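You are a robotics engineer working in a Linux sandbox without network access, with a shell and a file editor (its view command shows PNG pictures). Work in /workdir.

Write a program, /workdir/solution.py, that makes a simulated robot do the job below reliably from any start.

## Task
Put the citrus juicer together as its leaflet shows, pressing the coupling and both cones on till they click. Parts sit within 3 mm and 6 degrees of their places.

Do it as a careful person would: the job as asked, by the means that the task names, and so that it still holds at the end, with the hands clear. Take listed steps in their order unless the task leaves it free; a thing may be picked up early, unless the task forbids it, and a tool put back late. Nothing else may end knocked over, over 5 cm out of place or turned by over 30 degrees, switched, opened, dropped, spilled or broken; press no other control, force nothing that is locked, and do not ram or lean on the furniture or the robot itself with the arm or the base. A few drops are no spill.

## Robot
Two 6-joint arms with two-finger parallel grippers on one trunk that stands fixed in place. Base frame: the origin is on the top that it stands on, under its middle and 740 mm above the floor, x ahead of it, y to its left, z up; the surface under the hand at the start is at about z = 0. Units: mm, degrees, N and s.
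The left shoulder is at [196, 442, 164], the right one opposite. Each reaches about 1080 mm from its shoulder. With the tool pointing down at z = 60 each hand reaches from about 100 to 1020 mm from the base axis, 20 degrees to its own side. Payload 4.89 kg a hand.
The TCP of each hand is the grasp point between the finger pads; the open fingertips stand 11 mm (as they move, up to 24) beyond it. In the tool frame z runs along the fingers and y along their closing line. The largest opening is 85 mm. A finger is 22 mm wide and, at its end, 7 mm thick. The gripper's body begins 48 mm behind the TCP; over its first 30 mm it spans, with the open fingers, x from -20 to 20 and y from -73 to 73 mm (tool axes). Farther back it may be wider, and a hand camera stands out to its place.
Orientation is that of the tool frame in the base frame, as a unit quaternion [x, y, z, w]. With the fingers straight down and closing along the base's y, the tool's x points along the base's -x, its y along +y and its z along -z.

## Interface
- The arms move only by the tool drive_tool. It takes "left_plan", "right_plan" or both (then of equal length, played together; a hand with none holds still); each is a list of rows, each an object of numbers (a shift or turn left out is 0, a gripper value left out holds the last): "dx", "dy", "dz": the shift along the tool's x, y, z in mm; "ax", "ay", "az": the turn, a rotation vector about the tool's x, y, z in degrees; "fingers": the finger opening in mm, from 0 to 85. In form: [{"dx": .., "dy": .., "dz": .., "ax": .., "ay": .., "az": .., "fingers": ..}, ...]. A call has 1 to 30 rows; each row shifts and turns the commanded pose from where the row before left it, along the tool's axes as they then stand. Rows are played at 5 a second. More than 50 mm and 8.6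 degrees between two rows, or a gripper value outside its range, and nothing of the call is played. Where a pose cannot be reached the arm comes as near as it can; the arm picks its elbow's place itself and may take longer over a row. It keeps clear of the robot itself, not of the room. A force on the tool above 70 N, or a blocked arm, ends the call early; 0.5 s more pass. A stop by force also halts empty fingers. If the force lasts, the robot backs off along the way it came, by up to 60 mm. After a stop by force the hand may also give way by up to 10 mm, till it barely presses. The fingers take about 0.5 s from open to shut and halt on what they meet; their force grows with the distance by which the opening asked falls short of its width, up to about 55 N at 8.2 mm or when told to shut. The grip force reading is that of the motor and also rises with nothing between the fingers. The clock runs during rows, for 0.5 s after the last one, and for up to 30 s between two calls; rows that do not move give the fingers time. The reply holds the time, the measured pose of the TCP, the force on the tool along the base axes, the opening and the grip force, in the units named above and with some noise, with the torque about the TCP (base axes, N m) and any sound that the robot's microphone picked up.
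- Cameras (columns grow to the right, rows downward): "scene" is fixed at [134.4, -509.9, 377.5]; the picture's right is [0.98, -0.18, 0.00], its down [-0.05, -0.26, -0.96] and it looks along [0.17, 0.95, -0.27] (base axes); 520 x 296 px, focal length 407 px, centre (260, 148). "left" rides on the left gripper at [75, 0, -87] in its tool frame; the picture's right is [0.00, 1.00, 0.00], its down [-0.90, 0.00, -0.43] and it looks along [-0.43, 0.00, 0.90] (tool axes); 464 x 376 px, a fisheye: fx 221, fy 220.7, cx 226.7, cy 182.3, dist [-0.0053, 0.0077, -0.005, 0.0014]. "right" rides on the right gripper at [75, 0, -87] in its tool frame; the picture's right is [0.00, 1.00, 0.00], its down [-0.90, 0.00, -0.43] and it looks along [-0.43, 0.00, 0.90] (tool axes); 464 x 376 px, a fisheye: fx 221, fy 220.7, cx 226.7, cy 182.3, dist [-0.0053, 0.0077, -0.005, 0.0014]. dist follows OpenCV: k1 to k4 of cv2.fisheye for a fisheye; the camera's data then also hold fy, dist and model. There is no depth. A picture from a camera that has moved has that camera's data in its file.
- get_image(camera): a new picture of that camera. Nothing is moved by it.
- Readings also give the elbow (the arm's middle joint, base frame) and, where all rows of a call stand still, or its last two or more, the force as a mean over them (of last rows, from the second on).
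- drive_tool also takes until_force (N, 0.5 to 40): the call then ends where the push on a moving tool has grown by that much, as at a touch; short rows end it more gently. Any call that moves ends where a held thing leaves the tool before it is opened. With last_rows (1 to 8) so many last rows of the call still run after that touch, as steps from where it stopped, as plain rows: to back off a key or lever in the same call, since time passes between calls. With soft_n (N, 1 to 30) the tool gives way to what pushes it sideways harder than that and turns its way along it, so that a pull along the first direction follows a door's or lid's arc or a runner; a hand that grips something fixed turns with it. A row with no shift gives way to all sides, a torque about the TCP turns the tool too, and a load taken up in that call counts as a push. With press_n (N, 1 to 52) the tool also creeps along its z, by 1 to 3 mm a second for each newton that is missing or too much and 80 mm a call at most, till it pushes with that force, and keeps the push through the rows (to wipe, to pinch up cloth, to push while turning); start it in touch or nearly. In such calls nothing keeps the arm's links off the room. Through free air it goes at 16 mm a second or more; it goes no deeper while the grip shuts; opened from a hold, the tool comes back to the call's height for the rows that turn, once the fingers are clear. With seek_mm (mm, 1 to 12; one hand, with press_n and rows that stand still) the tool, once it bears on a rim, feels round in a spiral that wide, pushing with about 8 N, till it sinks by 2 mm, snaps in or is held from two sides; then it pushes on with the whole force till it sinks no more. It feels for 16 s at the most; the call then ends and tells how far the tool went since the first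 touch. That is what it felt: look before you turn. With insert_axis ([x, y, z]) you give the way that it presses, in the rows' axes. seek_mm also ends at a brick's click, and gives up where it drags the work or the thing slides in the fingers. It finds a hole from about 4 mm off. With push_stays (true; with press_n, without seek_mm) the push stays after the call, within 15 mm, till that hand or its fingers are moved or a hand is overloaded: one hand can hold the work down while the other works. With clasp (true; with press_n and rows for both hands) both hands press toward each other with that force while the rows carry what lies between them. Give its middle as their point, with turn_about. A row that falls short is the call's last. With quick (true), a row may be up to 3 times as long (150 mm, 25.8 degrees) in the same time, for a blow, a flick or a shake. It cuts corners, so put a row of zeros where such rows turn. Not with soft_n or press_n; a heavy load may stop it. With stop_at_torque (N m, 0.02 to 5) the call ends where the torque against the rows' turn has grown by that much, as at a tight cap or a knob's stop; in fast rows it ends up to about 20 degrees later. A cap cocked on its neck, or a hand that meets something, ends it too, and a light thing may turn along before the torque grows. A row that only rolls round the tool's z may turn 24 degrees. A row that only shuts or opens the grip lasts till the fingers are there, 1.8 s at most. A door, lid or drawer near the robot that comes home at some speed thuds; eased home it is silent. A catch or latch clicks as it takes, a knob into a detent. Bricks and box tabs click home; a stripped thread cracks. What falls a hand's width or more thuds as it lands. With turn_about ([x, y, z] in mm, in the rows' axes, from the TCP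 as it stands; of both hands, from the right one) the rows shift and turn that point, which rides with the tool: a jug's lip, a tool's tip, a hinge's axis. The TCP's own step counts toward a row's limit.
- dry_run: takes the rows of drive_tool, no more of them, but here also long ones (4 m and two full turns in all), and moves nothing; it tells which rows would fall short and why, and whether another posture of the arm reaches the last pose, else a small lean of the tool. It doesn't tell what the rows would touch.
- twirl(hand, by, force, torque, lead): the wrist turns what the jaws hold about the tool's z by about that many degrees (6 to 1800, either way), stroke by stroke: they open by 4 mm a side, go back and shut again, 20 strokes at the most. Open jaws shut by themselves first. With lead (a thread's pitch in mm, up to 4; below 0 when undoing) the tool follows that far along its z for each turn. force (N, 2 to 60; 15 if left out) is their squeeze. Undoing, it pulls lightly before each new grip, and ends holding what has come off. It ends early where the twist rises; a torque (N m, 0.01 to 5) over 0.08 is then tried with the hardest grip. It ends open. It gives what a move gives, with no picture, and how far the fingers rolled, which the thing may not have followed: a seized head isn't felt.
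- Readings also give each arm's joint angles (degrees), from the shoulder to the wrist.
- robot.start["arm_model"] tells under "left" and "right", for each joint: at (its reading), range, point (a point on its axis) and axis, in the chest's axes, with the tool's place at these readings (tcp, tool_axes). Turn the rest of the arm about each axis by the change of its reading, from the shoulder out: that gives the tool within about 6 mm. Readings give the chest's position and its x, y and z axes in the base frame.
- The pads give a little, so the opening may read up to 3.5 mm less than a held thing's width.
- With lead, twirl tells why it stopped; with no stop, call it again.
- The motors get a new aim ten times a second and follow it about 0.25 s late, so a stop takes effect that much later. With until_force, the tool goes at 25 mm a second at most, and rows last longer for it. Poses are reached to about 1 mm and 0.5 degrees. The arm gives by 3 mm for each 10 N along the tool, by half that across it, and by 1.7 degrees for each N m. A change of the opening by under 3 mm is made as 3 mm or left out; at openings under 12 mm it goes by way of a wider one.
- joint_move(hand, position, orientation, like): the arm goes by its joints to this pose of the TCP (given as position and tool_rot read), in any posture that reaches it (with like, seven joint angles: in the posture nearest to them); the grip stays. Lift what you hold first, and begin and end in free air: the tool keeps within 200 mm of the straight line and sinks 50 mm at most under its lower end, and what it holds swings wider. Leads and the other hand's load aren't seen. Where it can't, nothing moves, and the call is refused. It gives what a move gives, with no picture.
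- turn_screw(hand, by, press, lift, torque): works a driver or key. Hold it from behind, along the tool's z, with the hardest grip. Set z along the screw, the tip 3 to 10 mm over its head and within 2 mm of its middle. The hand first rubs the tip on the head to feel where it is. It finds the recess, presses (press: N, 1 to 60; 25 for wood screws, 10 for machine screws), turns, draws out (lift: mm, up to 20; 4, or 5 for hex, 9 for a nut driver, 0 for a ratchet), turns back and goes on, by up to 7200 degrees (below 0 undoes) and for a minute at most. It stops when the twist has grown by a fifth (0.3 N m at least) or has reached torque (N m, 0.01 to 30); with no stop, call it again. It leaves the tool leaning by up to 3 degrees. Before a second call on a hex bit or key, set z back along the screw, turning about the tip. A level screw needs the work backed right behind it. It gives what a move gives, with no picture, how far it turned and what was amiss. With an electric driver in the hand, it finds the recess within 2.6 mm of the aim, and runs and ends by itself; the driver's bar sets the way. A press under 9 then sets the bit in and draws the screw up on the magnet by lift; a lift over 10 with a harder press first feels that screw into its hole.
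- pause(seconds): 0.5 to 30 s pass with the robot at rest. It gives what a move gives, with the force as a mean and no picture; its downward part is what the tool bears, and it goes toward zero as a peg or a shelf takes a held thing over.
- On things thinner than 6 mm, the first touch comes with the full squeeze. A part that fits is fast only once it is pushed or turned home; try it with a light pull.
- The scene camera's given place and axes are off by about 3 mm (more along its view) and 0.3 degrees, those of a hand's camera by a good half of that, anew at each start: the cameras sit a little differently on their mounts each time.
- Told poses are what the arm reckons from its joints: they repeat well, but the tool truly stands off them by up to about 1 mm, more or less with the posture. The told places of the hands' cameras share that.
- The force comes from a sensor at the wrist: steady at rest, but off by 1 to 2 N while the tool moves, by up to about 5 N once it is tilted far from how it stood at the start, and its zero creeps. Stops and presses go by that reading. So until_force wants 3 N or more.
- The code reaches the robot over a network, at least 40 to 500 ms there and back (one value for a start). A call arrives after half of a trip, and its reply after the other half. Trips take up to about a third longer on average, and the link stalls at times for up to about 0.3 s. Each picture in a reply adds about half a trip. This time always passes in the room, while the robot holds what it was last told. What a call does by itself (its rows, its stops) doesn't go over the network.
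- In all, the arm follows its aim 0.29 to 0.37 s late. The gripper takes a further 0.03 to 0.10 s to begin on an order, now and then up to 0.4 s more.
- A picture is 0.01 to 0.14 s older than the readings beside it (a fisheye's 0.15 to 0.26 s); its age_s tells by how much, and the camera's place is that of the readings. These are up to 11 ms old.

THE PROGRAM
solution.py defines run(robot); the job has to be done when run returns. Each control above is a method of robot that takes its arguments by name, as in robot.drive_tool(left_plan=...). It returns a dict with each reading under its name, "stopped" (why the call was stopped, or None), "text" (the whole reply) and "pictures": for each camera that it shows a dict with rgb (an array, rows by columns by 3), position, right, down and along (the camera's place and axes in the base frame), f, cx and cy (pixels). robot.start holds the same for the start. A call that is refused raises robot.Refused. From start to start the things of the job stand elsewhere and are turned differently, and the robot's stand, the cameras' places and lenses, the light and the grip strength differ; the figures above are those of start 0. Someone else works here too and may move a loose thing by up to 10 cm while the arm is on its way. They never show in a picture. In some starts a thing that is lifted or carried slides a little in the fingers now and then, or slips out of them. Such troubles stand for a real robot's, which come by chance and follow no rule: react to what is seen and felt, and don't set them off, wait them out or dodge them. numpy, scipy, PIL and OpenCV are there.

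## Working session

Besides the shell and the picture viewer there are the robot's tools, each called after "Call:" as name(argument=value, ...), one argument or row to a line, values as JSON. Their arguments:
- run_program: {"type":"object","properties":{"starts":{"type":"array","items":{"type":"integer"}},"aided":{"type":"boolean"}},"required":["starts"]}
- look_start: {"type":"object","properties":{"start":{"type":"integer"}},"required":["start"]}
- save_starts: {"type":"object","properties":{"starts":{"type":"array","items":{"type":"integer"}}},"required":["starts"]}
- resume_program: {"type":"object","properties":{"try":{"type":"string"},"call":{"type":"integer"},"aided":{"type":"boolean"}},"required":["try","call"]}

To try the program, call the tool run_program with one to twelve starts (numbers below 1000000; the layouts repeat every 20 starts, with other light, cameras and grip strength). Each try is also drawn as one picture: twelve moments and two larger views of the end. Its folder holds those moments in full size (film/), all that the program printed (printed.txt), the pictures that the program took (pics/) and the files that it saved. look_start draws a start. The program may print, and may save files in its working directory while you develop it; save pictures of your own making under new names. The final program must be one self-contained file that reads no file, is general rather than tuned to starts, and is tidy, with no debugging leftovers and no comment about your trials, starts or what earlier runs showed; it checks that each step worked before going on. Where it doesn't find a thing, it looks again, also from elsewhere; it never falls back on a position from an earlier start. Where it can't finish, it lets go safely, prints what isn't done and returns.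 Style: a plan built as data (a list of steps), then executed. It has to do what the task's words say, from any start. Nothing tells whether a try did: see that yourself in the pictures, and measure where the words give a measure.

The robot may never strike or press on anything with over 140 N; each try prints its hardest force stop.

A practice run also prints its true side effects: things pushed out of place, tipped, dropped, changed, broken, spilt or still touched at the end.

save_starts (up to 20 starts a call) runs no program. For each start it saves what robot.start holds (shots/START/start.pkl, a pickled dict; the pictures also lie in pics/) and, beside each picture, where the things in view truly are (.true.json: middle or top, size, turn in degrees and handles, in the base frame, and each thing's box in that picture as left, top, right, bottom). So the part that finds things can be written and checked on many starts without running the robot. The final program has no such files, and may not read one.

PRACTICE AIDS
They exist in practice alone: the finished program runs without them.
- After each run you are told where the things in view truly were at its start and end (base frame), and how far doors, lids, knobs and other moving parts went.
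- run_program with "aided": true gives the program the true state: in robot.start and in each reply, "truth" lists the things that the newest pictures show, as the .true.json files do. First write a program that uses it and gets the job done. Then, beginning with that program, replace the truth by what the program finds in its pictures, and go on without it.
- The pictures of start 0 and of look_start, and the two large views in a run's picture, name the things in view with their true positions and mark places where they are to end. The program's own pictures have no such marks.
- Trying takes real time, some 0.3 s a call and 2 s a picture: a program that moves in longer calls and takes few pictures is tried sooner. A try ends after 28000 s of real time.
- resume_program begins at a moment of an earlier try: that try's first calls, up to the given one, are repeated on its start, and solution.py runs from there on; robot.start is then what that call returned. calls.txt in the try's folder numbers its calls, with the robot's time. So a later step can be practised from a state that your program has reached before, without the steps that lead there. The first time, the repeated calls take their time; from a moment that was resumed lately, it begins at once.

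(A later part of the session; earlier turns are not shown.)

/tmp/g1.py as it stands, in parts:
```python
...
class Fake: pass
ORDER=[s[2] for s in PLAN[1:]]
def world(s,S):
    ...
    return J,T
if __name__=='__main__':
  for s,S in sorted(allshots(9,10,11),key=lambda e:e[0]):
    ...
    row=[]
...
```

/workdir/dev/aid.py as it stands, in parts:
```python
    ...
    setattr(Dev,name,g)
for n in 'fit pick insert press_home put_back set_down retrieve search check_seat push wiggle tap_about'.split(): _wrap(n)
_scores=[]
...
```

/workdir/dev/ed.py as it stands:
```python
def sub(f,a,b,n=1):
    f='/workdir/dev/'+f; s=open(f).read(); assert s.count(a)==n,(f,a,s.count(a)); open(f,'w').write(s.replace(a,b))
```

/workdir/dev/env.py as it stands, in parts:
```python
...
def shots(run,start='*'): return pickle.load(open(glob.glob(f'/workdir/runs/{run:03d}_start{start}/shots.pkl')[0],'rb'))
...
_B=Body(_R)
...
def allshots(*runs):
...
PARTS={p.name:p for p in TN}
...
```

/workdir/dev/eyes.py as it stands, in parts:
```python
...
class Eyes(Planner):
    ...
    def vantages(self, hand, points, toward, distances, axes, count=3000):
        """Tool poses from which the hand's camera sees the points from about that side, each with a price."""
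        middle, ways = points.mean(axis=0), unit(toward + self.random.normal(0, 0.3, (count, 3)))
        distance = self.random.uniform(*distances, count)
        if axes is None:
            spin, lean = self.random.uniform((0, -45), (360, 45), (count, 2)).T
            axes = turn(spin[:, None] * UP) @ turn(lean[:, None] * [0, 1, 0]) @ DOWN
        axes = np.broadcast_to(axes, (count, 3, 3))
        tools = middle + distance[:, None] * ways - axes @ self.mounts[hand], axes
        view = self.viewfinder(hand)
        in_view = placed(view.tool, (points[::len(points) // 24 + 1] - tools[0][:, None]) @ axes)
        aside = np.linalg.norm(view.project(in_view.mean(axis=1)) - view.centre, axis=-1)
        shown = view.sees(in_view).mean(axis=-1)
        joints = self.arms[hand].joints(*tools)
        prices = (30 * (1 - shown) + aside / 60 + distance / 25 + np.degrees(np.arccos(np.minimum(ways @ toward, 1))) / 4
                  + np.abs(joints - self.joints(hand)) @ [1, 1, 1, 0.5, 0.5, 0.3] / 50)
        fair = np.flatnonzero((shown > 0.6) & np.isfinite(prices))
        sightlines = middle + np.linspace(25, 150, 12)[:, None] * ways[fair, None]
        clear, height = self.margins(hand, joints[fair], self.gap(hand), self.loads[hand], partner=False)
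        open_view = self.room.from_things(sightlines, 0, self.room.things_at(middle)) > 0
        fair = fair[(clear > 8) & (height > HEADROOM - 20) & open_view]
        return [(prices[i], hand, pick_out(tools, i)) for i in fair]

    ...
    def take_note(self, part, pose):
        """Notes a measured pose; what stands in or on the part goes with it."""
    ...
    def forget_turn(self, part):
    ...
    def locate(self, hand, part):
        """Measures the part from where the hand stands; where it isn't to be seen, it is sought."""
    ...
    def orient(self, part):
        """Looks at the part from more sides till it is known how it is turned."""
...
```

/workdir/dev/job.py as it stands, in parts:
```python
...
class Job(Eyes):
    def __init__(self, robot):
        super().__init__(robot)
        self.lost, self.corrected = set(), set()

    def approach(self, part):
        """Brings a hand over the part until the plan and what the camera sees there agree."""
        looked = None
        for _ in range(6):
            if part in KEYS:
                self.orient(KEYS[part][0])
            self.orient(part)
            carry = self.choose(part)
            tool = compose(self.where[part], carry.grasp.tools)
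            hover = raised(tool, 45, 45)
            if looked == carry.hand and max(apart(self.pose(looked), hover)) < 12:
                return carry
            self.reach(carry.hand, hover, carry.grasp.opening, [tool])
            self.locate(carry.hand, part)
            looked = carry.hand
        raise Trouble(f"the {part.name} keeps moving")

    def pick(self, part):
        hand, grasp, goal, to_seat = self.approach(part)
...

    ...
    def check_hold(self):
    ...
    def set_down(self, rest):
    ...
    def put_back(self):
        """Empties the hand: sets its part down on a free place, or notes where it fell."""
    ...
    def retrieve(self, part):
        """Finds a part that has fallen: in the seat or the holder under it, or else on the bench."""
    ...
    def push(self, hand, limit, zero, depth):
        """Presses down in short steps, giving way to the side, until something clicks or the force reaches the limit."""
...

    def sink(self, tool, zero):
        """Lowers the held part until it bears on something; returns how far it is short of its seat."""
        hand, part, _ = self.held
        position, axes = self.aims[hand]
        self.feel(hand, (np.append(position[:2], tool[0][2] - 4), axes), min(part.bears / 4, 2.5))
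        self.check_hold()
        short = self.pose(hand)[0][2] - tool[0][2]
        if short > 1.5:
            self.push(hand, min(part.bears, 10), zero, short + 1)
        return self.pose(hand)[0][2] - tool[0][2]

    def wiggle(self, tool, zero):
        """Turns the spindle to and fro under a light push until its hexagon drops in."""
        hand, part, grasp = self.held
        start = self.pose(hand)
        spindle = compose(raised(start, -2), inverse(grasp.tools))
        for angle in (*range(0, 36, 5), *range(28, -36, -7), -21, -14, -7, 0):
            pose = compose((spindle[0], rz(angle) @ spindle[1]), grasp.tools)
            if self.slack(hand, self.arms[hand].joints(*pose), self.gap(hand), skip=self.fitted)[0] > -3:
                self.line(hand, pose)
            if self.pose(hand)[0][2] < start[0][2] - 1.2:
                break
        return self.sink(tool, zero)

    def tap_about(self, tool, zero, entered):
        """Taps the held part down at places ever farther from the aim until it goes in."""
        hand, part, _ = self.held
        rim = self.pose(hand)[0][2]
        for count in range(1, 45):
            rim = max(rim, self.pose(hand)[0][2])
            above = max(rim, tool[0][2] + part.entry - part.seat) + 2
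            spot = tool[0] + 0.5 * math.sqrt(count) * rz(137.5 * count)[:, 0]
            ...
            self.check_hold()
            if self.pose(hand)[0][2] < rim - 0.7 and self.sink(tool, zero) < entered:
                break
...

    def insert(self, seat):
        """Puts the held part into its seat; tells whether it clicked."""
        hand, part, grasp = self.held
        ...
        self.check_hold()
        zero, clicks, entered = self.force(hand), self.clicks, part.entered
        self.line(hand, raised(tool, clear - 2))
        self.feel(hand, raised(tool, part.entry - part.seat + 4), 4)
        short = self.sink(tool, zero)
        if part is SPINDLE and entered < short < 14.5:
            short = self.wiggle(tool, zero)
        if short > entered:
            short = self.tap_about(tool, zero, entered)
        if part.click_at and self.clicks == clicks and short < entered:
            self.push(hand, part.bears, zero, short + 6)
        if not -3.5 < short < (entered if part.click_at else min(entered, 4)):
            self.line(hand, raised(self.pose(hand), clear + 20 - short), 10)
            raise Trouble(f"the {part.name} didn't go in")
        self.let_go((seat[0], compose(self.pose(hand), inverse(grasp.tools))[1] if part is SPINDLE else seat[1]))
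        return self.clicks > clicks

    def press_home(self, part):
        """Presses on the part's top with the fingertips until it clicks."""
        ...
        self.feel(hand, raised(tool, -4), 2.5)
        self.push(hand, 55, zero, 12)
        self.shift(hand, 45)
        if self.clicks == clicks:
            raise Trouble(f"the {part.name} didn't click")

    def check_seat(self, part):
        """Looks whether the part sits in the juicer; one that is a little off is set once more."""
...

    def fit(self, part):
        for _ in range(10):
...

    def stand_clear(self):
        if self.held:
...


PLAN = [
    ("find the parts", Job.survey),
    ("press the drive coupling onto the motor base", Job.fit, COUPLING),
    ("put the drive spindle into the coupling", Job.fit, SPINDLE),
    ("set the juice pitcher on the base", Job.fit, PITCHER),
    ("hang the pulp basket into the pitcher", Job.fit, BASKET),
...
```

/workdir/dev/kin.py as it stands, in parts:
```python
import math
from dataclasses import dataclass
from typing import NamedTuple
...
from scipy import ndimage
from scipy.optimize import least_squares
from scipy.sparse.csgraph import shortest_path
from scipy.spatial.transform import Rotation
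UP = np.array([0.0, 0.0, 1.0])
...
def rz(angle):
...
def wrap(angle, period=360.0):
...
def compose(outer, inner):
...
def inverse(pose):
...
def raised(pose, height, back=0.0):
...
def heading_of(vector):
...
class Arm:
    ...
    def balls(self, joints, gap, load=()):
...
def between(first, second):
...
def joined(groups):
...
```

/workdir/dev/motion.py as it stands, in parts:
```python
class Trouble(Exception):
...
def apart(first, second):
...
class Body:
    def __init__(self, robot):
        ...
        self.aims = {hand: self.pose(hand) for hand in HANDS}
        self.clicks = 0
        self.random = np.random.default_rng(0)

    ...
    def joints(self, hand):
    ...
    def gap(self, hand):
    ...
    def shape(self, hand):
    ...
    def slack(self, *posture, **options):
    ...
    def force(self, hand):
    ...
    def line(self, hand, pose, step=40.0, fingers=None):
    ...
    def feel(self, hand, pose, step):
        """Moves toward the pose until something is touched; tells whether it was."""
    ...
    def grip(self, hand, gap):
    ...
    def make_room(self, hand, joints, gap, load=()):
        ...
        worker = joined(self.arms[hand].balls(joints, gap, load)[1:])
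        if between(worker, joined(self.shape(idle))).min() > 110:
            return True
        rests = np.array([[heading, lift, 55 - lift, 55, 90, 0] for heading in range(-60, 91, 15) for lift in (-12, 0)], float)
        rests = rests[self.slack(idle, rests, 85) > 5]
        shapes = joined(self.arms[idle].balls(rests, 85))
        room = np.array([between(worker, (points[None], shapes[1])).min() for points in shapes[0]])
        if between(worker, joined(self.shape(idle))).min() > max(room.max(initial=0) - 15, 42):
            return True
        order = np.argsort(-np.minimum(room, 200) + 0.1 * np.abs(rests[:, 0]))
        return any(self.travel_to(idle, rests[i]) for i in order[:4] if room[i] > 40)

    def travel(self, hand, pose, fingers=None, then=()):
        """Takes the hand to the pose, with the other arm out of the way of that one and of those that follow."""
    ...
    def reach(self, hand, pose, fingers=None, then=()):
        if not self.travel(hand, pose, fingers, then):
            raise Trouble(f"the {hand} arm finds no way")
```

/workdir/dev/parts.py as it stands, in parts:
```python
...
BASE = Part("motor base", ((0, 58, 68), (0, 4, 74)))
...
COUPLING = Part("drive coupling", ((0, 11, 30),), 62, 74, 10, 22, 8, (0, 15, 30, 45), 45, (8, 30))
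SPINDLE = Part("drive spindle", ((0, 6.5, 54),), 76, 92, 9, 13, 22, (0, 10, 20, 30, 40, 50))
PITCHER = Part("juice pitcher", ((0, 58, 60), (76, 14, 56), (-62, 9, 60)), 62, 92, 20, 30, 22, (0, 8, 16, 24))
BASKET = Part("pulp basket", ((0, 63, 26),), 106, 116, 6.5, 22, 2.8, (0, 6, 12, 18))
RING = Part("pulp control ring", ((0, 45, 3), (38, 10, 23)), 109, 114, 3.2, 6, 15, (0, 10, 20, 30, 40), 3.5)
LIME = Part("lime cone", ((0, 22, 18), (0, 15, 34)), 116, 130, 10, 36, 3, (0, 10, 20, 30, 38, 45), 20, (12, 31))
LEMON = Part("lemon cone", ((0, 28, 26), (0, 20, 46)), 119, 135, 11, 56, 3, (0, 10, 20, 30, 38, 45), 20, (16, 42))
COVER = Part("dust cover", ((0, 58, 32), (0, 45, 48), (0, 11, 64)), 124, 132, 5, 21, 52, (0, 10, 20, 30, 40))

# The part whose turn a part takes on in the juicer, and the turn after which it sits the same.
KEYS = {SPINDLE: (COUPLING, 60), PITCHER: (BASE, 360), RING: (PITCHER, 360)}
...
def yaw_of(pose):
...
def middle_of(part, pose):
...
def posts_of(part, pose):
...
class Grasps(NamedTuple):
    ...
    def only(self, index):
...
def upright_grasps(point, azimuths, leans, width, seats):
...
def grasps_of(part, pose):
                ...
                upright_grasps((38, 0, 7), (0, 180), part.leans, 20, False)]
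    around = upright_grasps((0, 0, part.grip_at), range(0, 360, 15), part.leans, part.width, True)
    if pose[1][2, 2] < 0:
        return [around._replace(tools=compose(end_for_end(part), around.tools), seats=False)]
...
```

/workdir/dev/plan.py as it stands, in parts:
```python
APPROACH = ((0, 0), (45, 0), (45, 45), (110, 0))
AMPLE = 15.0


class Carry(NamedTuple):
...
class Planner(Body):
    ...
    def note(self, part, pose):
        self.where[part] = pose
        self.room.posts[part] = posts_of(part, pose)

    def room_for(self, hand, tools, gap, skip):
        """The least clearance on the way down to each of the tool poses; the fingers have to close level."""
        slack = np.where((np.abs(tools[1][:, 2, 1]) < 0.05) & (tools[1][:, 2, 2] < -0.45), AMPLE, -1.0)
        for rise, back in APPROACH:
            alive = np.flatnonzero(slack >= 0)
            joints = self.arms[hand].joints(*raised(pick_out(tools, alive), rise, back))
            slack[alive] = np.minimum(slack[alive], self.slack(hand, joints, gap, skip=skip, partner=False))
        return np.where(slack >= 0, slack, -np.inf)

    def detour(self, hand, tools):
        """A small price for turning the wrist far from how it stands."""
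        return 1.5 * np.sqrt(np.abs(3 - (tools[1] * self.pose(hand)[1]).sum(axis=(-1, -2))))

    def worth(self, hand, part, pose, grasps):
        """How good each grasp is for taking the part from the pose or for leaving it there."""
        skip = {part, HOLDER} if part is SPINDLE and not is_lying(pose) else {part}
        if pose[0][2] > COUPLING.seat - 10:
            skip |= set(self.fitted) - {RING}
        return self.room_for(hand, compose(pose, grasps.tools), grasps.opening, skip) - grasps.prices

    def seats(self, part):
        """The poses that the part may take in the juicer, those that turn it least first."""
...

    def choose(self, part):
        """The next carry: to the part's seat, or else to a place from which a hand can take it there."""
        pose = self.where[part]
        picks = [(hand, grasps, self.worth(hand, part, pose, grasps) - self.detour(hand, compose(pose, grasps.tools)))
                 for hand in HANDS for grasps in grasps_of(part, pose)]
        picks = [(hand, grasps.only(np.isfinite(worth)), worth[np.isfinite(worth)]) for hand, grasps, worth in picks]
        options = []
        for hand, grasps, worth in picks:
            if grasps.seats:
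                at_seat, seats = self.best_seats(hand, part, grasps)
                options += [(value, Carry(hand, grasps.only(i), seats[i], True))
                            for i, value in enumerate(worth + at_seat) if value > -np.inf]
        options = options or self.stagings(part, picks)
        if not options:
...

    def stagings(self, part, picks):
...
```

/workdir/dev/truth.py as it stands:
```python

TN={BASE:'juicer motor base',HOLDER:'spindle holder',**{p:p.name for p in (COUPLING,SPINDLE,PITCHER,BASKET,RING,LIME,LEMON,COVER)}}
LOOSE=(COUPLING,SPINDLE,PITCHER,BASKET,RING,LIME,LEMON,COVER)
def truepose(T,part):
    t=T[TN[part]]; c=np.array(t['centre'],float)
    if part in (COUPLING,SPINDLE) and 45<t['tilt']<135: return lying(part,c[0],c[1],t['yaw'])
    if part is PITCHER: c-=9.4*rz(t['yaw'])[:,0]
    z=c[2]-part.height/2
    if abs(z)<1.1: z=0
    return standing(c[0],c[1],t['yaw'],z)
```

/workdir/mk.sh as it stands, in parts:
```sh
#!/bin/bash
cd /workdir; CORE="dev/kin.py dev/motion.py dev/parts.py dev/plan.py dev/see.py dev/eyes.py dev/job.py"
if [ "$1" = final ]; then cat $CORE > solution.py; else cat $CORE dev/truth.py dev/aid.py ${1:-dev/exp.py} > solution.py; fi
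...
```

```bash
cd /workdir; grep -h "read_coupling.* 77\. \|orient drive spindle\|track spindle holder" runs/024_start1/log.txt | cut -c1-150; python3 dev/lg.py 24 1 400 433 . | cut -c1-100; python3 - <<'E'
exec(open('/workdir/dev/env.py').read())
for x in shots(24,1):
    if 150<x['state']['time_s']<450: print(round(x['state']['time_s']),x['tag'],[(k,x['truth'][k]['centre'],x['truth'][k]['yaw'],x['truth'][k]['tilt']) for k in ('drive spindle','drive coupling') if k in x['seen']])
E
```

```text
 162     read_coupling  [0.69, 0.55, 0.27] True at [407.2 129.7  77. ] yaw 130 ERR [-0.8  0.7  0. ] yaw 61 tilt 2
 162    orient drive spindle at [242.3 199.4  31. ] yaw 108 ERR [-1.7  0.4  0. ] yaw 180 tilt 0
 173    track spindle holder True 0.77 at [244.5 198.2   9. ] yaw 108 ERR [ 0.5 -0.8  0. ] yaw -180 tilt 0
 173    orient drive spindle at [244.5 198.2  31. ] yaw 108 ERR [ 0.5 -0.8  0. ] yaw -180 tilt 0
 176    track spindle holder True 0.76 at [244.5 198.8   9. ] yaw 108 ERR [ 0.5 -0.2  0. ] yaw -180 tilt 0
 370    orient drive spindle at [244.5 198.8  31. ] yaw 108 ERR [-211.5   17.8  -82. ] yaw 147 tilt 0
 373    track spindle holder True 0.77 at [244.5 198.8   9. ] yaw 108 ERR [ 0.5 -0.2  0. ] yaw -180 tilt 0
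 373    orient drive spindle at [244.5 198.8  31. ] yaw 108 ERR [ 0.5 -1.2  0. ] yaw 169 tilt 0
 376    track spindle holder True 0.74 at [244.5 198.8   9. ] yaw 108 ERR [ 0.5 -0.2  0. ] yaw -180 tilt 0
===== 1
401 . [408.5 129. 134.7] [0.4 0.3 0.4] 12.7
401 push
402 . [408.5 129. 134.7] [0. 0.2 2.7] 12.7
403 . [408.5 129. 134.7] [-0.9 -1. 7.2] 12.7
404 . [408.4 128.9 134.6] [0.4 -0.2 8.4] 12.7
405 . [408.3 128.9 134.6] [-0.4 -1.2 13.1] 12.7
406 . [408.1 128.7 134.6] [2.6 1.4 0.4] 12.7
406 sink short 12.8
406 wiggle
408 . [408. 128.7 134.6] [0.2 -0.3 5. ] 12.7
408 . [408. 128.7 134.9] [-0.1 -1. 5.7] 12.7
410 . [408. 128.6 135. ] [-0.4 -0.7 5.8] 12.7
411 . [408. 128.6 135.1] [0.2 -0.5 5.6] 12.7
412 . [408. 128.5 135.2] [0. -0.4 5.5] 12.7
413 . [408. 128.5 135.1] [0. 0.2 5.6] 12.7
414 . [408. 128.5 135.2] [0.3 0.1 5.9] 12.7
415 . [408.2 128.5 135.1] [1. -0.3 4.3] 12.7
416 . [408. 128.5 135.3] [0.1 -0.3 5.6] 12.7
417 . [407.9 128.5 135.4] [0.9 -1.5 5.9] 12.7
418 . [407.8 128.6 135.3] [0. 0.1 5.9] 12.7
420 . [408. 128.7 135.1] [-0.2 -0.1 4.9] 12.7
421 . [407.9 128.8 134.8] [0.1 0. 4.4] 12.7
422 . [407.8 128.5 132.4] [0.1 -0.4 -0.2] 12.7
424 . [408. 128.6 122.1] [0.2 0.2 1.3] 12.7
424 sink short 0.3
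426 grip r 21 -> 21.1 [408. 128.6 122.1] [0.2 0. 0.4]
427 check_seat spindle
433 track base T 0.67 at [408.6 129.5 37. ] yaw 0 ERR [0.6 0.5 0. ] yaw -104
433 fit pitcher
433 pick pitcher
158 fit:coupling check_seat:coupling inspect [('drive spindle', [244.0, 199.0, 31.0], -72.0, 0), ('drive coupling', [408.0, 129.0, 77.0], 69.0, 2)]
162 fit:spindle pick:spindle orient:coupling read_coupling inspect [('drive spindle', [244.0, 199.0, 31.0], -72.0, 0), ('drive coupling', [408.0, 129.0, 77.0], 69.0, 2)]
173 fit:spindle pick:spindle [('drive spindle', [244.0, 199.0, 31.0], -72.0, 0), ('drive coupling', [408.0, 129.0, 77.0], 69.0, 2)]
176 fit:spindle pick:spindle [('drive spindle', [244.0, 199.0, 31.0], -72.0, 0), ('drive coupling', [408.0, 129.0, 77.0], 69.0, 2)]
190 fit:spindle insert:spindle inspect [('drive spindle', [456.0, 181.0, 113.0], -39.0, 0), ('drive coupling', [408.0, 129.0, 77.0], 69.0, 2)]
373 fit:spindle pick:spindle [('drive spindle', [244.0, 200.0, 31.0], -61.0, 0), ('drive coupling', [409.0, 129.0, 77.0], 71.0, 0)]
376 fit:spindle pick:spindle [('drive spindle', [244.0, 200.0, 31.0], -61.0, 0), ('drive coupling', [409.0, 129.0, 77.0], 71.0, 0)]
389 fit:spindle insert:spindle inspect [('drive spindle', [466.0, 180.0, 117.0], -39.0, 1), ('drive coupling', [409.0, 129.0, 77.0], 71.0, 0)]
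433 fit:spindle check_seat:spindle inspect [('drive spindle', [409.0, 129.0, 103.0], -46.0, 0), ('drive coupling', [408.0, 129.0, 77.0], 71.0, 0)]
441 fit:pitcher pick:pitcher orient:base inspect [('drive spindle', [409.0, 129.0, 103.0], -46.0, 0), ('drive coupling', [408.0, 129.0, 77.0], 71.0, 0)]
448 fit:pitcher pick:pitcher orient:base inspect [('drive spindle', [409.0, 129.0, 103.0], -46.0, 0), ('drive coupling', [408.0, 129.0, 77.0], 71.0, 0)]
```

```bash
cd /workdir; cat > dev/inhand.py <<'E'
exec(open('/workdir/dev/env.py').read())
runs=[int(a) for a in sys.argv[2:]]
for run in runs:
  for s,S in allshots(run):
    for x in S:
        if x['held'] and sys.argv[1] in x['held'][0] and x['held'][0] in x['seen']:
            name,tools=x['held']; P=PARTS[name]; h=x['hand']; _B.state=x['state']; t=x['truth'][name]
            pose=compose(_B.pose(h),inverse(tools)); c=middle_of(P,pose)
            if P is PITCHER: c=c+9.4*pose[1][:,0]
            tool=_B.pose(h); d=np.array(t['centre'])-c; y=tool[1][:,1]; xh=np.cross(y,UP)
            print(run,s,name,'az %.0f lean %.0f'%(heading_of(tools[1][:,1]),np.degrees(np.arccos(min(1,-tools[1][2,2])))),'turn %.0f'%wrap(t['yaw']-yaw_of(pose),60 if P is SPINDLE else 360),'tilt',t['tilt'],'off along/closing/z',np.round([d@xh,d@y,d[2]],1),'gap',_B.gap(h))
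E
python3 dev/inhand.py "" 23 24 | sort -k3,4 -s | cut -c1-120
```

```text
23 0 drive coupling az -90 lean 59 turn 140 tilt 68 off along/closing/z [-0.9 -0.2 -0.7] gap 22.0
23 1 drive coupling az -90 lean 45 turn 1 tilt 1 off along/closing/z [ 0.5 -0.2  0.4] gap 22.0
23 2 drive coupling az -90 lean 59 turn -127 tilt 60 off along/closing/z [224.8 -38.7 434.1] gap 85.3
23 3 drive coupling az -90 lean 45 turn 1 tilt 0 off along/closing/z [ 0.3  0.4 -0.1] gap 22.1
24 0 drive coupling az -90 lean 59 turn -20 tilt 0 off along/closing/z [ 0.4 -0.  -0.4] gap 22.0
24 1 drive coupling az -90 lean 45 turn -38 tilt 1 off along/closing/z [ 0.7 -0.1  1. ] gap 22.0
24 2 drive coupling az -90 lean 45 turn -62 tilt 0 off along/closing/z [0.2 0.4 0.1] gap 22.0
24 3 drive coupling az -90 lean 45 turn -0 tilt 1 off along/closing/z [-0.4  0.3 -0.7] gap 22.1
23 0 drive spindle az 135 lean 10 turn 1 tilt 0 off along/closing/z [0.7 0.6 0.1] gap 13.0
23 1 drive spindle az 15 lean 0 turn -0 tilt 0 off along/closing/z [-1.2  0.6 -0.5] gap 12.7
23 2 drive spindle az 15 lean 0 turn 0 tilt 0 off along/closing/z [ 0.7 -0.1 -0.7] gap 12.7
23 3 drive spindle az 15 lean 30 turn -0 tilt 0 off along/closing/z [ 0.  -0.1 -0.1] gap 12.8
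24 0 drive spindle az 135 lean 10 turn 0 tilt 0 off along/closing/z [-0.2  0.1 -0.4] gap 13.0
24 1 drive spindle az -0 lean 0 turn 11 tilt 0 off along/closing/z [-0.9  0.5 -1.7] gap 12.7
24 1 drive spindle az -0 lean 0 turn 11 tilt 1 off along/closing/z [0.2 0.5 0.1] gap 12.7
24 2 drive spindle az 30 lean 0 turn -4 tilt 0 off along/closing/z [ 0.3 -0.2 -0.7] gap 12.7
24 3 drive spindle az 15 lean 30 turn 1 tilt 0 off along/closing/z [-0.2  0.5 -0.7] gap 12.8
24 1 dust cover az 120 lean 20 turn 154 tilt 0 off along/closing/z [-0.7  1.1 -4.1] gap 21.6
24 1 dust cover az 120 lean 10 turn 153 tilt 0 off along/closing/z [-1.4  1.   0.6] gap 21.6
24 2 dust cover az 135 lean 0 turn 83 tilt 0 off along/closing/z [-0.   1.   0.7] gap 21.6
23 0 juice pitcher az 45 lean 0 turn 1 tilt 0 off along/closing/z [-1.1  0.2  0.1] gap 29.9
23 1 juice pitcher az 90 lean 0 turn -1 tilt 0 off along/closing/z [-0.2 -0.1  0.5] gap 30.0
23 2 juice pitcher az 60 lean 0 turn 1 tilt 0 off along/closing/z [-1.1 -0.1  0.5] gap 30.0
23 3 juice pitcher az 180 lean 24 turn -1 tilt 0 off along/closing/z [-0.2  0.  -0.1] gap 30.0
24 0 juice pitcher az 75 lean 0 turn 0 tilt 0 off along/closing/z [-0.4  0.5 -0.1] gap 29.9
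24 1 juice pitcher az 90 lean 0 turn 0 tilt 1 off along/closing/z [-0.1 -0.1  0.9] gap 30.0
24 2 juice pitcher az 60 lean 0 turn -1 tilt 1 off along/closing/z [-0.6  0.7 -0. ] gap 30.0
24 3 juice pitcher az -0 lean 24 turn -1 tilt 0 off along/closing/z [-0.1  0.1 -0.1] gap 30.0
24 0 lemon cone az 45 lean 10 turn -176 tilt 0 off along/closing/z [-1.6  0.4 -0. ] gap 54.7
24 0 lemon cone az 75 lean 0 turn -176 tilt 0 off along/closing/z [-0.  -0.5 -1.6] gap 54.7
24 0 lemon cone az 75 lean 0 turn -177 tilt 1 off along/closing/z [ 0.5  0.2 -0.5] gap 54.7
24 0 lemon cone az 75 lean 0 turn -176 tilt 0 off along/closing/z [ 0.5 -0.6 -0.3] gap 54.7
24 0 lemon cone az 75 lean 0 turn -176 tilt 0 off along/closing/z [ 0.  -0.4 -1. ] gap 54.7
24 0 lemon cone az 75 lean 0 turn -177 tilt 1 off along/closing/z [ 0.5  0.2 -0.4] gap 54.7
24 0 lemon cone az 75 lean 0 turn -177 tilt 0 off along/closing/z [ 0.5 -0.3 -0.2] gap 54.7
24 0 lemon cone az 75 lean 0 turn -178 tilt 1 off along/closing/z [-0.1 -0.1 -0.4] gap 54.7
24 0 lemon cone az 75 lean 0 turn -177 tilt 0 off along/closing/z [ 0.4 -0.2 -0.7] gap 54.7
24 0 lemon cone az 75 lean 0 turn -178 tilt 1 off along/closing/z [ 0.5  0.4 -0.6] gap 54.4
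24 1 lemon cone az 135 lean 0 turn -73 tilt 0 off along/closing/z [-0.5  0.8  0.7] gap 56.0
24 2 lemon cone az 60 lean 0 turn 96 tilt 0 off along/closing/z [-0.2  0.2 -0.2] gap 55.6
24 3 lemon cone az 15 lean 10 turn 101 tilt 0 off along/closing/z [-0.9 -0.1  0.3] gap 55.6
24 0 lime cone az 120 lean 0 turn -173 tilt 0 off along/closing/z [-0.2  0.3 -1.1] gap 35.6
24 1 lime cone az 165 lean 0 turn -62 tilt 0 off along/closing/z [ 0.4  0.3 -0.3] gap 36.0
24 2 lime cone az -45 lean 0 turn -126 tilt 0 off along/closing/z [-0.3  0.5  0.5] gap 35.6
24 3 lime cone az -0 lean 30 turn 36 tilt 0 off along/closing/z [-1.8 -0.1 -1. ] gap 35.7
24 0 pulp basket az 90 lean 0 turn -41 tilt 0 off along/closing/z [ 1.2 -0.3 -0.3] gap 22.0
24 1 pulp basket az 90 lean 0 turn 8 tilt 0 off along/closing/z [ 0.6  0.9 -1.2] gap 21.6
24 2 pulp basket az 90 lean 0 turn -84 tilt 0 off along/closing/z [ 0.8 -0.3 -0.5] gap 21.6
24 3 pulp basket az 90 lean 0 turn -133 tilt 0 off along/closing/z [ 0.4 -0.1 -0.5] gap 22.1
24 0 pulp control ring az 180 lean 10 turn 0 tilt 0 off along/closing/z [-1.4 -0.2 -0.5] gap 6.1
24 1 pulp control ring az -0 lean 0 turn 0 tilt 0 off along/closing/z [ 1.  -0.3  0.3] gap 6.0
24 2 pulp control ring az 180 lean 0 turn 0 tilt 0 off along/closing/z [-0.2 -0.8  1.3] gap 6.0
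24 3 pulp control ring az -0 lean 40 turn 0 tilt 0 off along/closing/z [-1.9 -0.5  0.5] gap 6.1
```

```bash
cd /workdir; python3 - <<'E'
exec(open('/workdir/dev/ed.py').read())
sub('kin.py','import math\n','import copy\nimport math\n')
sub('kin.py','from scipy.optimize import least_squares\n','')
sub('parts.py','''    around = upright_grasps((0, 0, part.grip_at), range(0, 360, 15), part.leans, part.width, True)
''','''    azimuths = range(15, 360, 30) if part is SPINDLE else range(0, 360, 15)
    around = upright_grasps((0, 0, part.grip_at), azimuths, part.leans, part.width, True)
''')
sub('parts.py','''# The part whose turn''','''ORDER = (BASE, COUPLING, SPINDLE, PITCHER, BASKET, RING, LIME, LEMON, COVER)
# The part whose turn''')
# --- motion
sub('motion.py','''        self.clicks = 0
''','''        self.cutoffs = {hand: -np.inf for hand in HANDS}
        self.dead_ends = {hand: [] for hand in HANDS}
        self.clicks = 0
''')
sub('motion.py','''        if between(worker, joined(self.shape(idle))).min() > 110:
            return True
        rests = np.array([[heading, lift, 55 - lift, 55, 90, 0] for heading in range(-60, 91, 15) for lift in (-12, 0)], float)
        rests = rests[self.slack(idle, rests, 85) > 5]
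        shapes = joined(self.arms[idle].balls(rests, 85))
        room = np.array([between(worker, (points[None], shapes[1])).min() for points in shapes[0]])
        if between(worker, joined(self.shape(idle))).min() > max(room.max(initial=0) - 15, 42):
            return True
''','''        rests = np.array([[heading, lift, 55 - lift, 55, 90, 0] for heading in range(-60, 91, 15) for lift in (-12, 0)], float)
        rests = rests[(self.slack(idle, rests, 85) > 5) & (rests[:, 0] > self.cutoffs[idle])]
        shapes = joined(self.arms[idle].balls(rests, 85))
        room = np.array([between(worker, (points[None], shapes[1])).min() for points in shapes[0]])
        wanted = np.clip(room.max(initial=0) - 15, 42, 110)
        if between(worker, joined(self.shape(idle))).min() > wanted and self.joints(idle)[0] > self.cutoffs[idle]:
            return True
''')
sub('motion.py','''        if not self.travel(hand, pose, fingers, then):
''','''        if not self.travel(hand, pose, fingers, then):
            self.dead_ends[hand].append(self.arms[hand].joints(*pose))
''')
# --- plan
sub('plan.py','''        self.room.posts[part] = posts_of(part, pose)

''','''        self.room.posts[part] = posts_of(part, pose)
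        for hand, arm in self.arms.items() if part is BASE else ():
            near = min(math.dist(arm.root[:2], post[:2]) - post[2] for post in posts_of(PITCHER, pose)) < SHOULDER_SWEEP
            self.cutoffs[hand] = -arm.side * heading_of(pose[0] - arm.root) - 90 if near else -np.inf

    def ahead(self, part):
        """A planner for the time when it is the part's turn; what has yet to be fitted counts in both its places."""
        later = copy.copy(self)
        later.room, later.where = copy.copy(self.room), dict(self.where)
        later.room.posts, later.fitted = dict(self.room.posts), list(ORDER[:ORDER.index(part)])
        for earlier in later.fitted[len(self.fitted):]:
            later.note(earlier, raised(self.where[BASE], earlier.seat))
            later.room.posts[earlier] += self.room.posts[earlier]
        return later

    def open_to(self, hand, joints, at_juicer=False):
        """Which postures are on this side of a juicer that stands in the shoulder's way, and unlike those that weren't reached."""
        allowed = joints[:, 0] > (self.cutoffs[hand] if at_juicer or SPINDLE in self.fitted else -np.inf)
        for dead_end in self.dead_ends[hand]:
            allowed &= np.abs(joints - dead_end).max(axis=1) > 15
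        return allowed

''')
sub('plan.py','AMPLE = 15.0\n','AMPLE = 15.0\nSHOULDER_SWEEP = 220.0\n')
sub('plan.py','''            slack[alive] = np.minimum(slack[alive], self.slack(hand, joints, gap, skip=skip, partner=False))
''','''            slack[alive] = np.minimum(slack[alive], self.slack(hand, joints, gap, skip=skip, partner=False))
            slack[alive[~self.open_to(hand, joints, BASE in skip)]] = -1
''')
sub('plan.py','''    def choose(self, part):
        """The next carry: to the part's seat, or else to a place from which a hand can take it there."""
        pose = self.where[part]
        picks = [(hand, grasps, self.worth(hand, part, pose, grasps) - self.detour(hand, compose(pose, grasps.tools)))
                 for hand in HANDS for grasps in grasps_of(part, pose)]
        picks = [(hand, grasps.only(np.isfinite(worth)), worth[np.isfinite(worth)]) for hand, grasps, worth in picks]
        options = []
        for hand, grasps, worth in picks:
            if grasps.seats:
''','''    def picks(self, part):
        """The hands and grasps that can take the part from where it is, with their worth."""
        pose = self.where[part]
        picks = [(hand, grasps, self.worth(hand, part, pose, grasps) - self.detour(hand, compose(pose, grasps.tools)))
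                 for hand in HANDS for grasps in grasps_of(part, pose)]
        return [(hand, grasps.only(worth > -np.inf), worth[worth > -np.inf]) for hand, grasps, worth in picks if worth.max() > -np.inf]

    def choose(self, part):
        """The next carry: to the part's seat, or else to a place from which a hand can take it there."""
        picks, options = self.picks(part), []
        for hand, grasps, worth in picks:
            if grasps.seats and part is ORDER[len(self.fitted)]:
''')
sub('plan.py','options = options or self.stagings(part, picks)','options = options or self.ahead(part).stagings(part, picks)')
sub('eyes.py','''(shown > 0.6) & np.isfinite(prices))''','''(shown > 0.6) & np.isfinite(prices) & self.open_to(hand, joints))''')
# --- job
s=open('/workdir/dev/job.py').read()
i=s.index('    def approach('); j=s.index('    def pick(')
s=s[:i]+'''    def approach(self, part):
        """Brings a hand over the part until the plan and what the camera sees there agree."""
        for _ in range(6):
            if part in KEYS:
                self.orient(KEYS[part][0])
            self.orient(part)
            carry, planned = self.choose(part), self.where[part]
            tool = compose(planned, carry.grasp.tools)
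            self.reach(carry.hand, raised(tool, 45, 45), carry.grasp.opening, [tool])
            self.locate(carry.hand, part)
            still_fits = self.worth(carry.hand, part, self.where[part], carry.grasp.only(None))[0] > -np.inf
            if still_fits and part in self.oriented and max(apart(planned, self.where[part])) < 10:
                return carry
        raise Trouble(f"the {part.name} keeps moving")

'''+s[j:]
i=s.index('    def sink('); j=s.index('    def tap_about(')
s=s[:i]+'''    def sink(self, tool, zero):
        """Lowers the held part until it bears on something; returns how far it is short of its seat."""
        hand, part, _ = self.held
        short = self.lower(tool)
        if short > 1.5:
            self.push(hand, min(part.bears, 10), zero, short + 1)
        if part is SPINDLE and self.pose(hand)[0][2] - tool[0][2] > part.entered:
            self.wiggle()
            self.lower(tool)
        return self.pose(hand)[0][2] - tool[0][2]

    def lower(self, tool):
        hand, part, _ = self.held
        position, axes = self.aims[hand]
        self.feel(hand, (np.append(position[:2], tool[0][2] - 4), axes), min(part.bears / 4, 2.5))
        self.check_hold()
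        return self.pose(hand)[0][2] - tool[0][2]

    def wiggle(self):
        """Turns the spindle to and fro under a light push until its hexagon drops in."""
        hand, _, grasp = self.held
        start = self.pose(hand)
        spindle = compose(raised(start, -2), inverse(grasp.tools))
        for angle in (5, 10, 0, -5, -10, -16, -22, -28, -34, -20, -6, 8, 16, 22, 28, 34, 17, 0):
            pose = compose((spindle[0], rz(angle) @ spindle[1]), grasp.tools)
            if self.slack(hand, self.arms[hand].joints(*pose), self.gap(hand), skip=self.fitted)[0] > -3:
                self.line(hand, pose)
            if self.pose(hand)[0][2] < start[0][2] - 1.2:
                break

'''+s[j:]
i=s.index('    def fit(self'); j=s.index('    def stand_clear(')
s=s[:i]+'''    def persist(self, attempt, part):
        """Repeats an attempt till it reports success; after a mishap the hand is emptied and the part found again."""
        for _ in range(12):
            try:
                if self.held:
                    self.put_back()
                if part in self.lost:
                    self.retrieve(part)
                    self.lost.remove(part)
                if attempt(part):
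                    self.dead_ends = {hand: [] for hand in HANDS}
                    return
            except Trouble as trouble:
                print(f"Trying again: {trouble}.")
        raise Trouble(f"all tries with the {part.name} have failed")

    def try_to_bring(self, part):
        if self.ahead(part).picks(part):
            return True
        self.set_down(self.pick(part)[0])
        return False

    def try_to_fit(self, part):
        def clicked():
            return part.click_at and self.clicks > self.clicks_before and abs(self.where[part][0][2] - part.seat) < 1

        if not clicked():
            goal, to_seat = self.pick(part)
            if not to_seat:
                self.set_down(goal)
                return False
            self.clicks_before = self.clicks
            self.insert(goal)
        if part.click_at and not clicked():
            self.press_home(part)
        self.check_seat(part)
        return True

    def gather(self):
        """Moves the parts that the growing juicer would cut off from the arms."""
        self.orient(BASE)
        for part in ORDER[ORDER.index(PITCHER):]:
            self.persist(self.try_to_bring, part)

    def fit(self, part):
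        self.clicks_before = self.clicks
        self.persist(self.try_to_fit, part)
        self.fitted.append(part)
        if part is COUPLING:
            self.forget_turn(part)

'''+s[j:]
open('/workdir/dev/job.py','w').write(s)
sub('job.py','''        self.lost, self.corrected = set(), set()
''','''        self.lost, self.corrected = set(), set()
        self.clicks_before = 0
''')
sub('job.py','def tap_about(self, tool, zero, entered):','def tap_about(self, tool, zero):')
sub('job.py','self.sink(tool, zero) < entered:','self.sink(tool, zero) < part.entered:')
sub('job.py','"""Puts the held part into its seat; tells whether it clicked."""','"""Puts the held part into its seat."""')
sub('job.py','''        zero, clicks, entered = self.force(hand), self.clicks, part.entered
''','''        zero = self.force(hand)
''')
sub('job.py','''        if part is SPINDLE and entered < short < 14.5:
            short = self.wiggle(tool, zero)
        if short > entered:
            short = self.tap_about(tool, zero, entered)
        if part.click_at and self.clicks == clicks and short < entered:
            self.push(hand, part.bears, zero, short + 6)
        if not -3.5 < short < (entered if part.click_at else min(entered, 4)):
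''','''        if short > part.entered:
            short = self.tap_about(tool, zero)
        if part.click_at and self.clicks == self.clicks_before and short < part.entered:
            self.push(hand, part.bears, zero, short + 6)
        if not -3.5 < short < (part.entered if part.click_at else min(part.entered, 4)):
''')
sub('job.py','''        return self.clicks > clicks

''','''
''')
sub('job.py','''        self.push(hand, 55, zero, 12)
''','''        self.push(hand, 55, zero, 12)
        self.grip(hand, gap + 10)
''')
sub('job.py','''    ("press the drive''','''    ("bring the parts within reach", Job.gather),
    ("press the drive''')
sub('aid.py',"'fit pick insert","'fit gather pick insert")
E
./mk.sh; cat > /tmp/g2.py <<'E'
exec(open('/tmp/g1.py').read().replace('__main__','x').replace("ORDER=[s[2] for s in PLAN[1:]]",""))
W={0:806,5:1007,9:1052,1:554,10:551,11:857,2:551,3:851,4:752,6:647,7:548,8:551,12:551,13:551,14:953,15:650,16:857,17:854,18:551,19:953}
if __name__=='__main__':
  for s,S in sorted(allshots(9,10,11),key=lambda e:e[0]):
    J,T=world(s,S); J.room.wall=W[s]; J.room.leaflet=(540,W[s]-455); J.room.right_end=W[s]-960
    for p in TN:
        if p is not SPINDLE: J.take_note(p,truepose(T,p))
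    t0=time.time(); row=[]
    for p in ORDER[3:]:
        if not J.ahead(p).picks(p):
            c=J.choose(p); row.append(f'GATHER {p.name} {c.hand} {c.goal[0].round()}'); J.note(p,c.goal)
    for p in ORDER[1:]:
        for k in range(4):
            try: c=J.choose(p)
            except Trouble as e: row.append(str(e)); break
            t=compose(J.where[p],c.grasp.tools); row.append(c.hand[0]+('' if c.to_seat else '*')+'%.0f'%np.degrees(np.arccos(min(1,-t[1][2,2])))); J.note(p,c.goal)
            if c.to_seat: break
        J.fitted.append(p)
    print(s,{h:round(v) for h,v in J.cutoffs.items() if v>-999},' '.join(row),'%.0fs'%(time.time()-t0),flush=True)
E
python3 /tmp/g2.py
```

```text
1615 solution.py
0 {} l*0 l31 r10 l0 r0 r10 r0 l10 l0 4s
1 {} l45 r0 l0 l0 l0 l0 r0 r20 3s
2 {} r*0 l45 l0 l0 l0 l0 r0 r0 r0 4s
3 {'left': -67} GATHER dust cover left [410. 210.   0.] l45 l30 l24 r0 l40 r30 r10 r0 6s
4 {} l31 r0 l0 l0 l0 l0 r0 l0 2s
5 {} l*15 l45 l20 l0 l0 r*0 l0 l10 l0 l0 3s
6 {} l38 r0 l0 r0 l0 l0 r0 l10 3s
7 {} r31 r0 r0 r0 r0 r0 r0 r20 3s
8 {} r*0 r45 r0 r0 r0 r0 r0 r0 r0 3s
9 {} r*0 l45 l0 l0 l0 l0 l30 l10 l0 2s
10 {} r38 r0 l0 l0 l0 l20 l0 l20 2s
11 {'left': -55} GATHER dust cover left [350. 330.   0.] r*0 r45 l50 l*24 r0 r0 l30 r10 r10 r0 11s
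12 {} r38 l0 l0 r0 l0 r20 r0 r0 3s
13 {} r38 r0 l0 l0 l0 l0 l0 l20 4s
14 {} l45 l10 l0 l0 l0 l10 l0 l0 2s
15 {} r*0 l45 r0 l0 r0 r0 r0 r0 l10 4s
16 {} r45 l10 l0 l0 l0 r10 r10 l0 2s
17 {} l*40 r45 l0 l0 l0 l0 r10 r10 l10 3s
18 {} r45 r0 r0 r0 r0 r0 r0 r10 3s
19 {} l*0 l45 l20 l0 l6 l0 r38 l0 l0 3s
```

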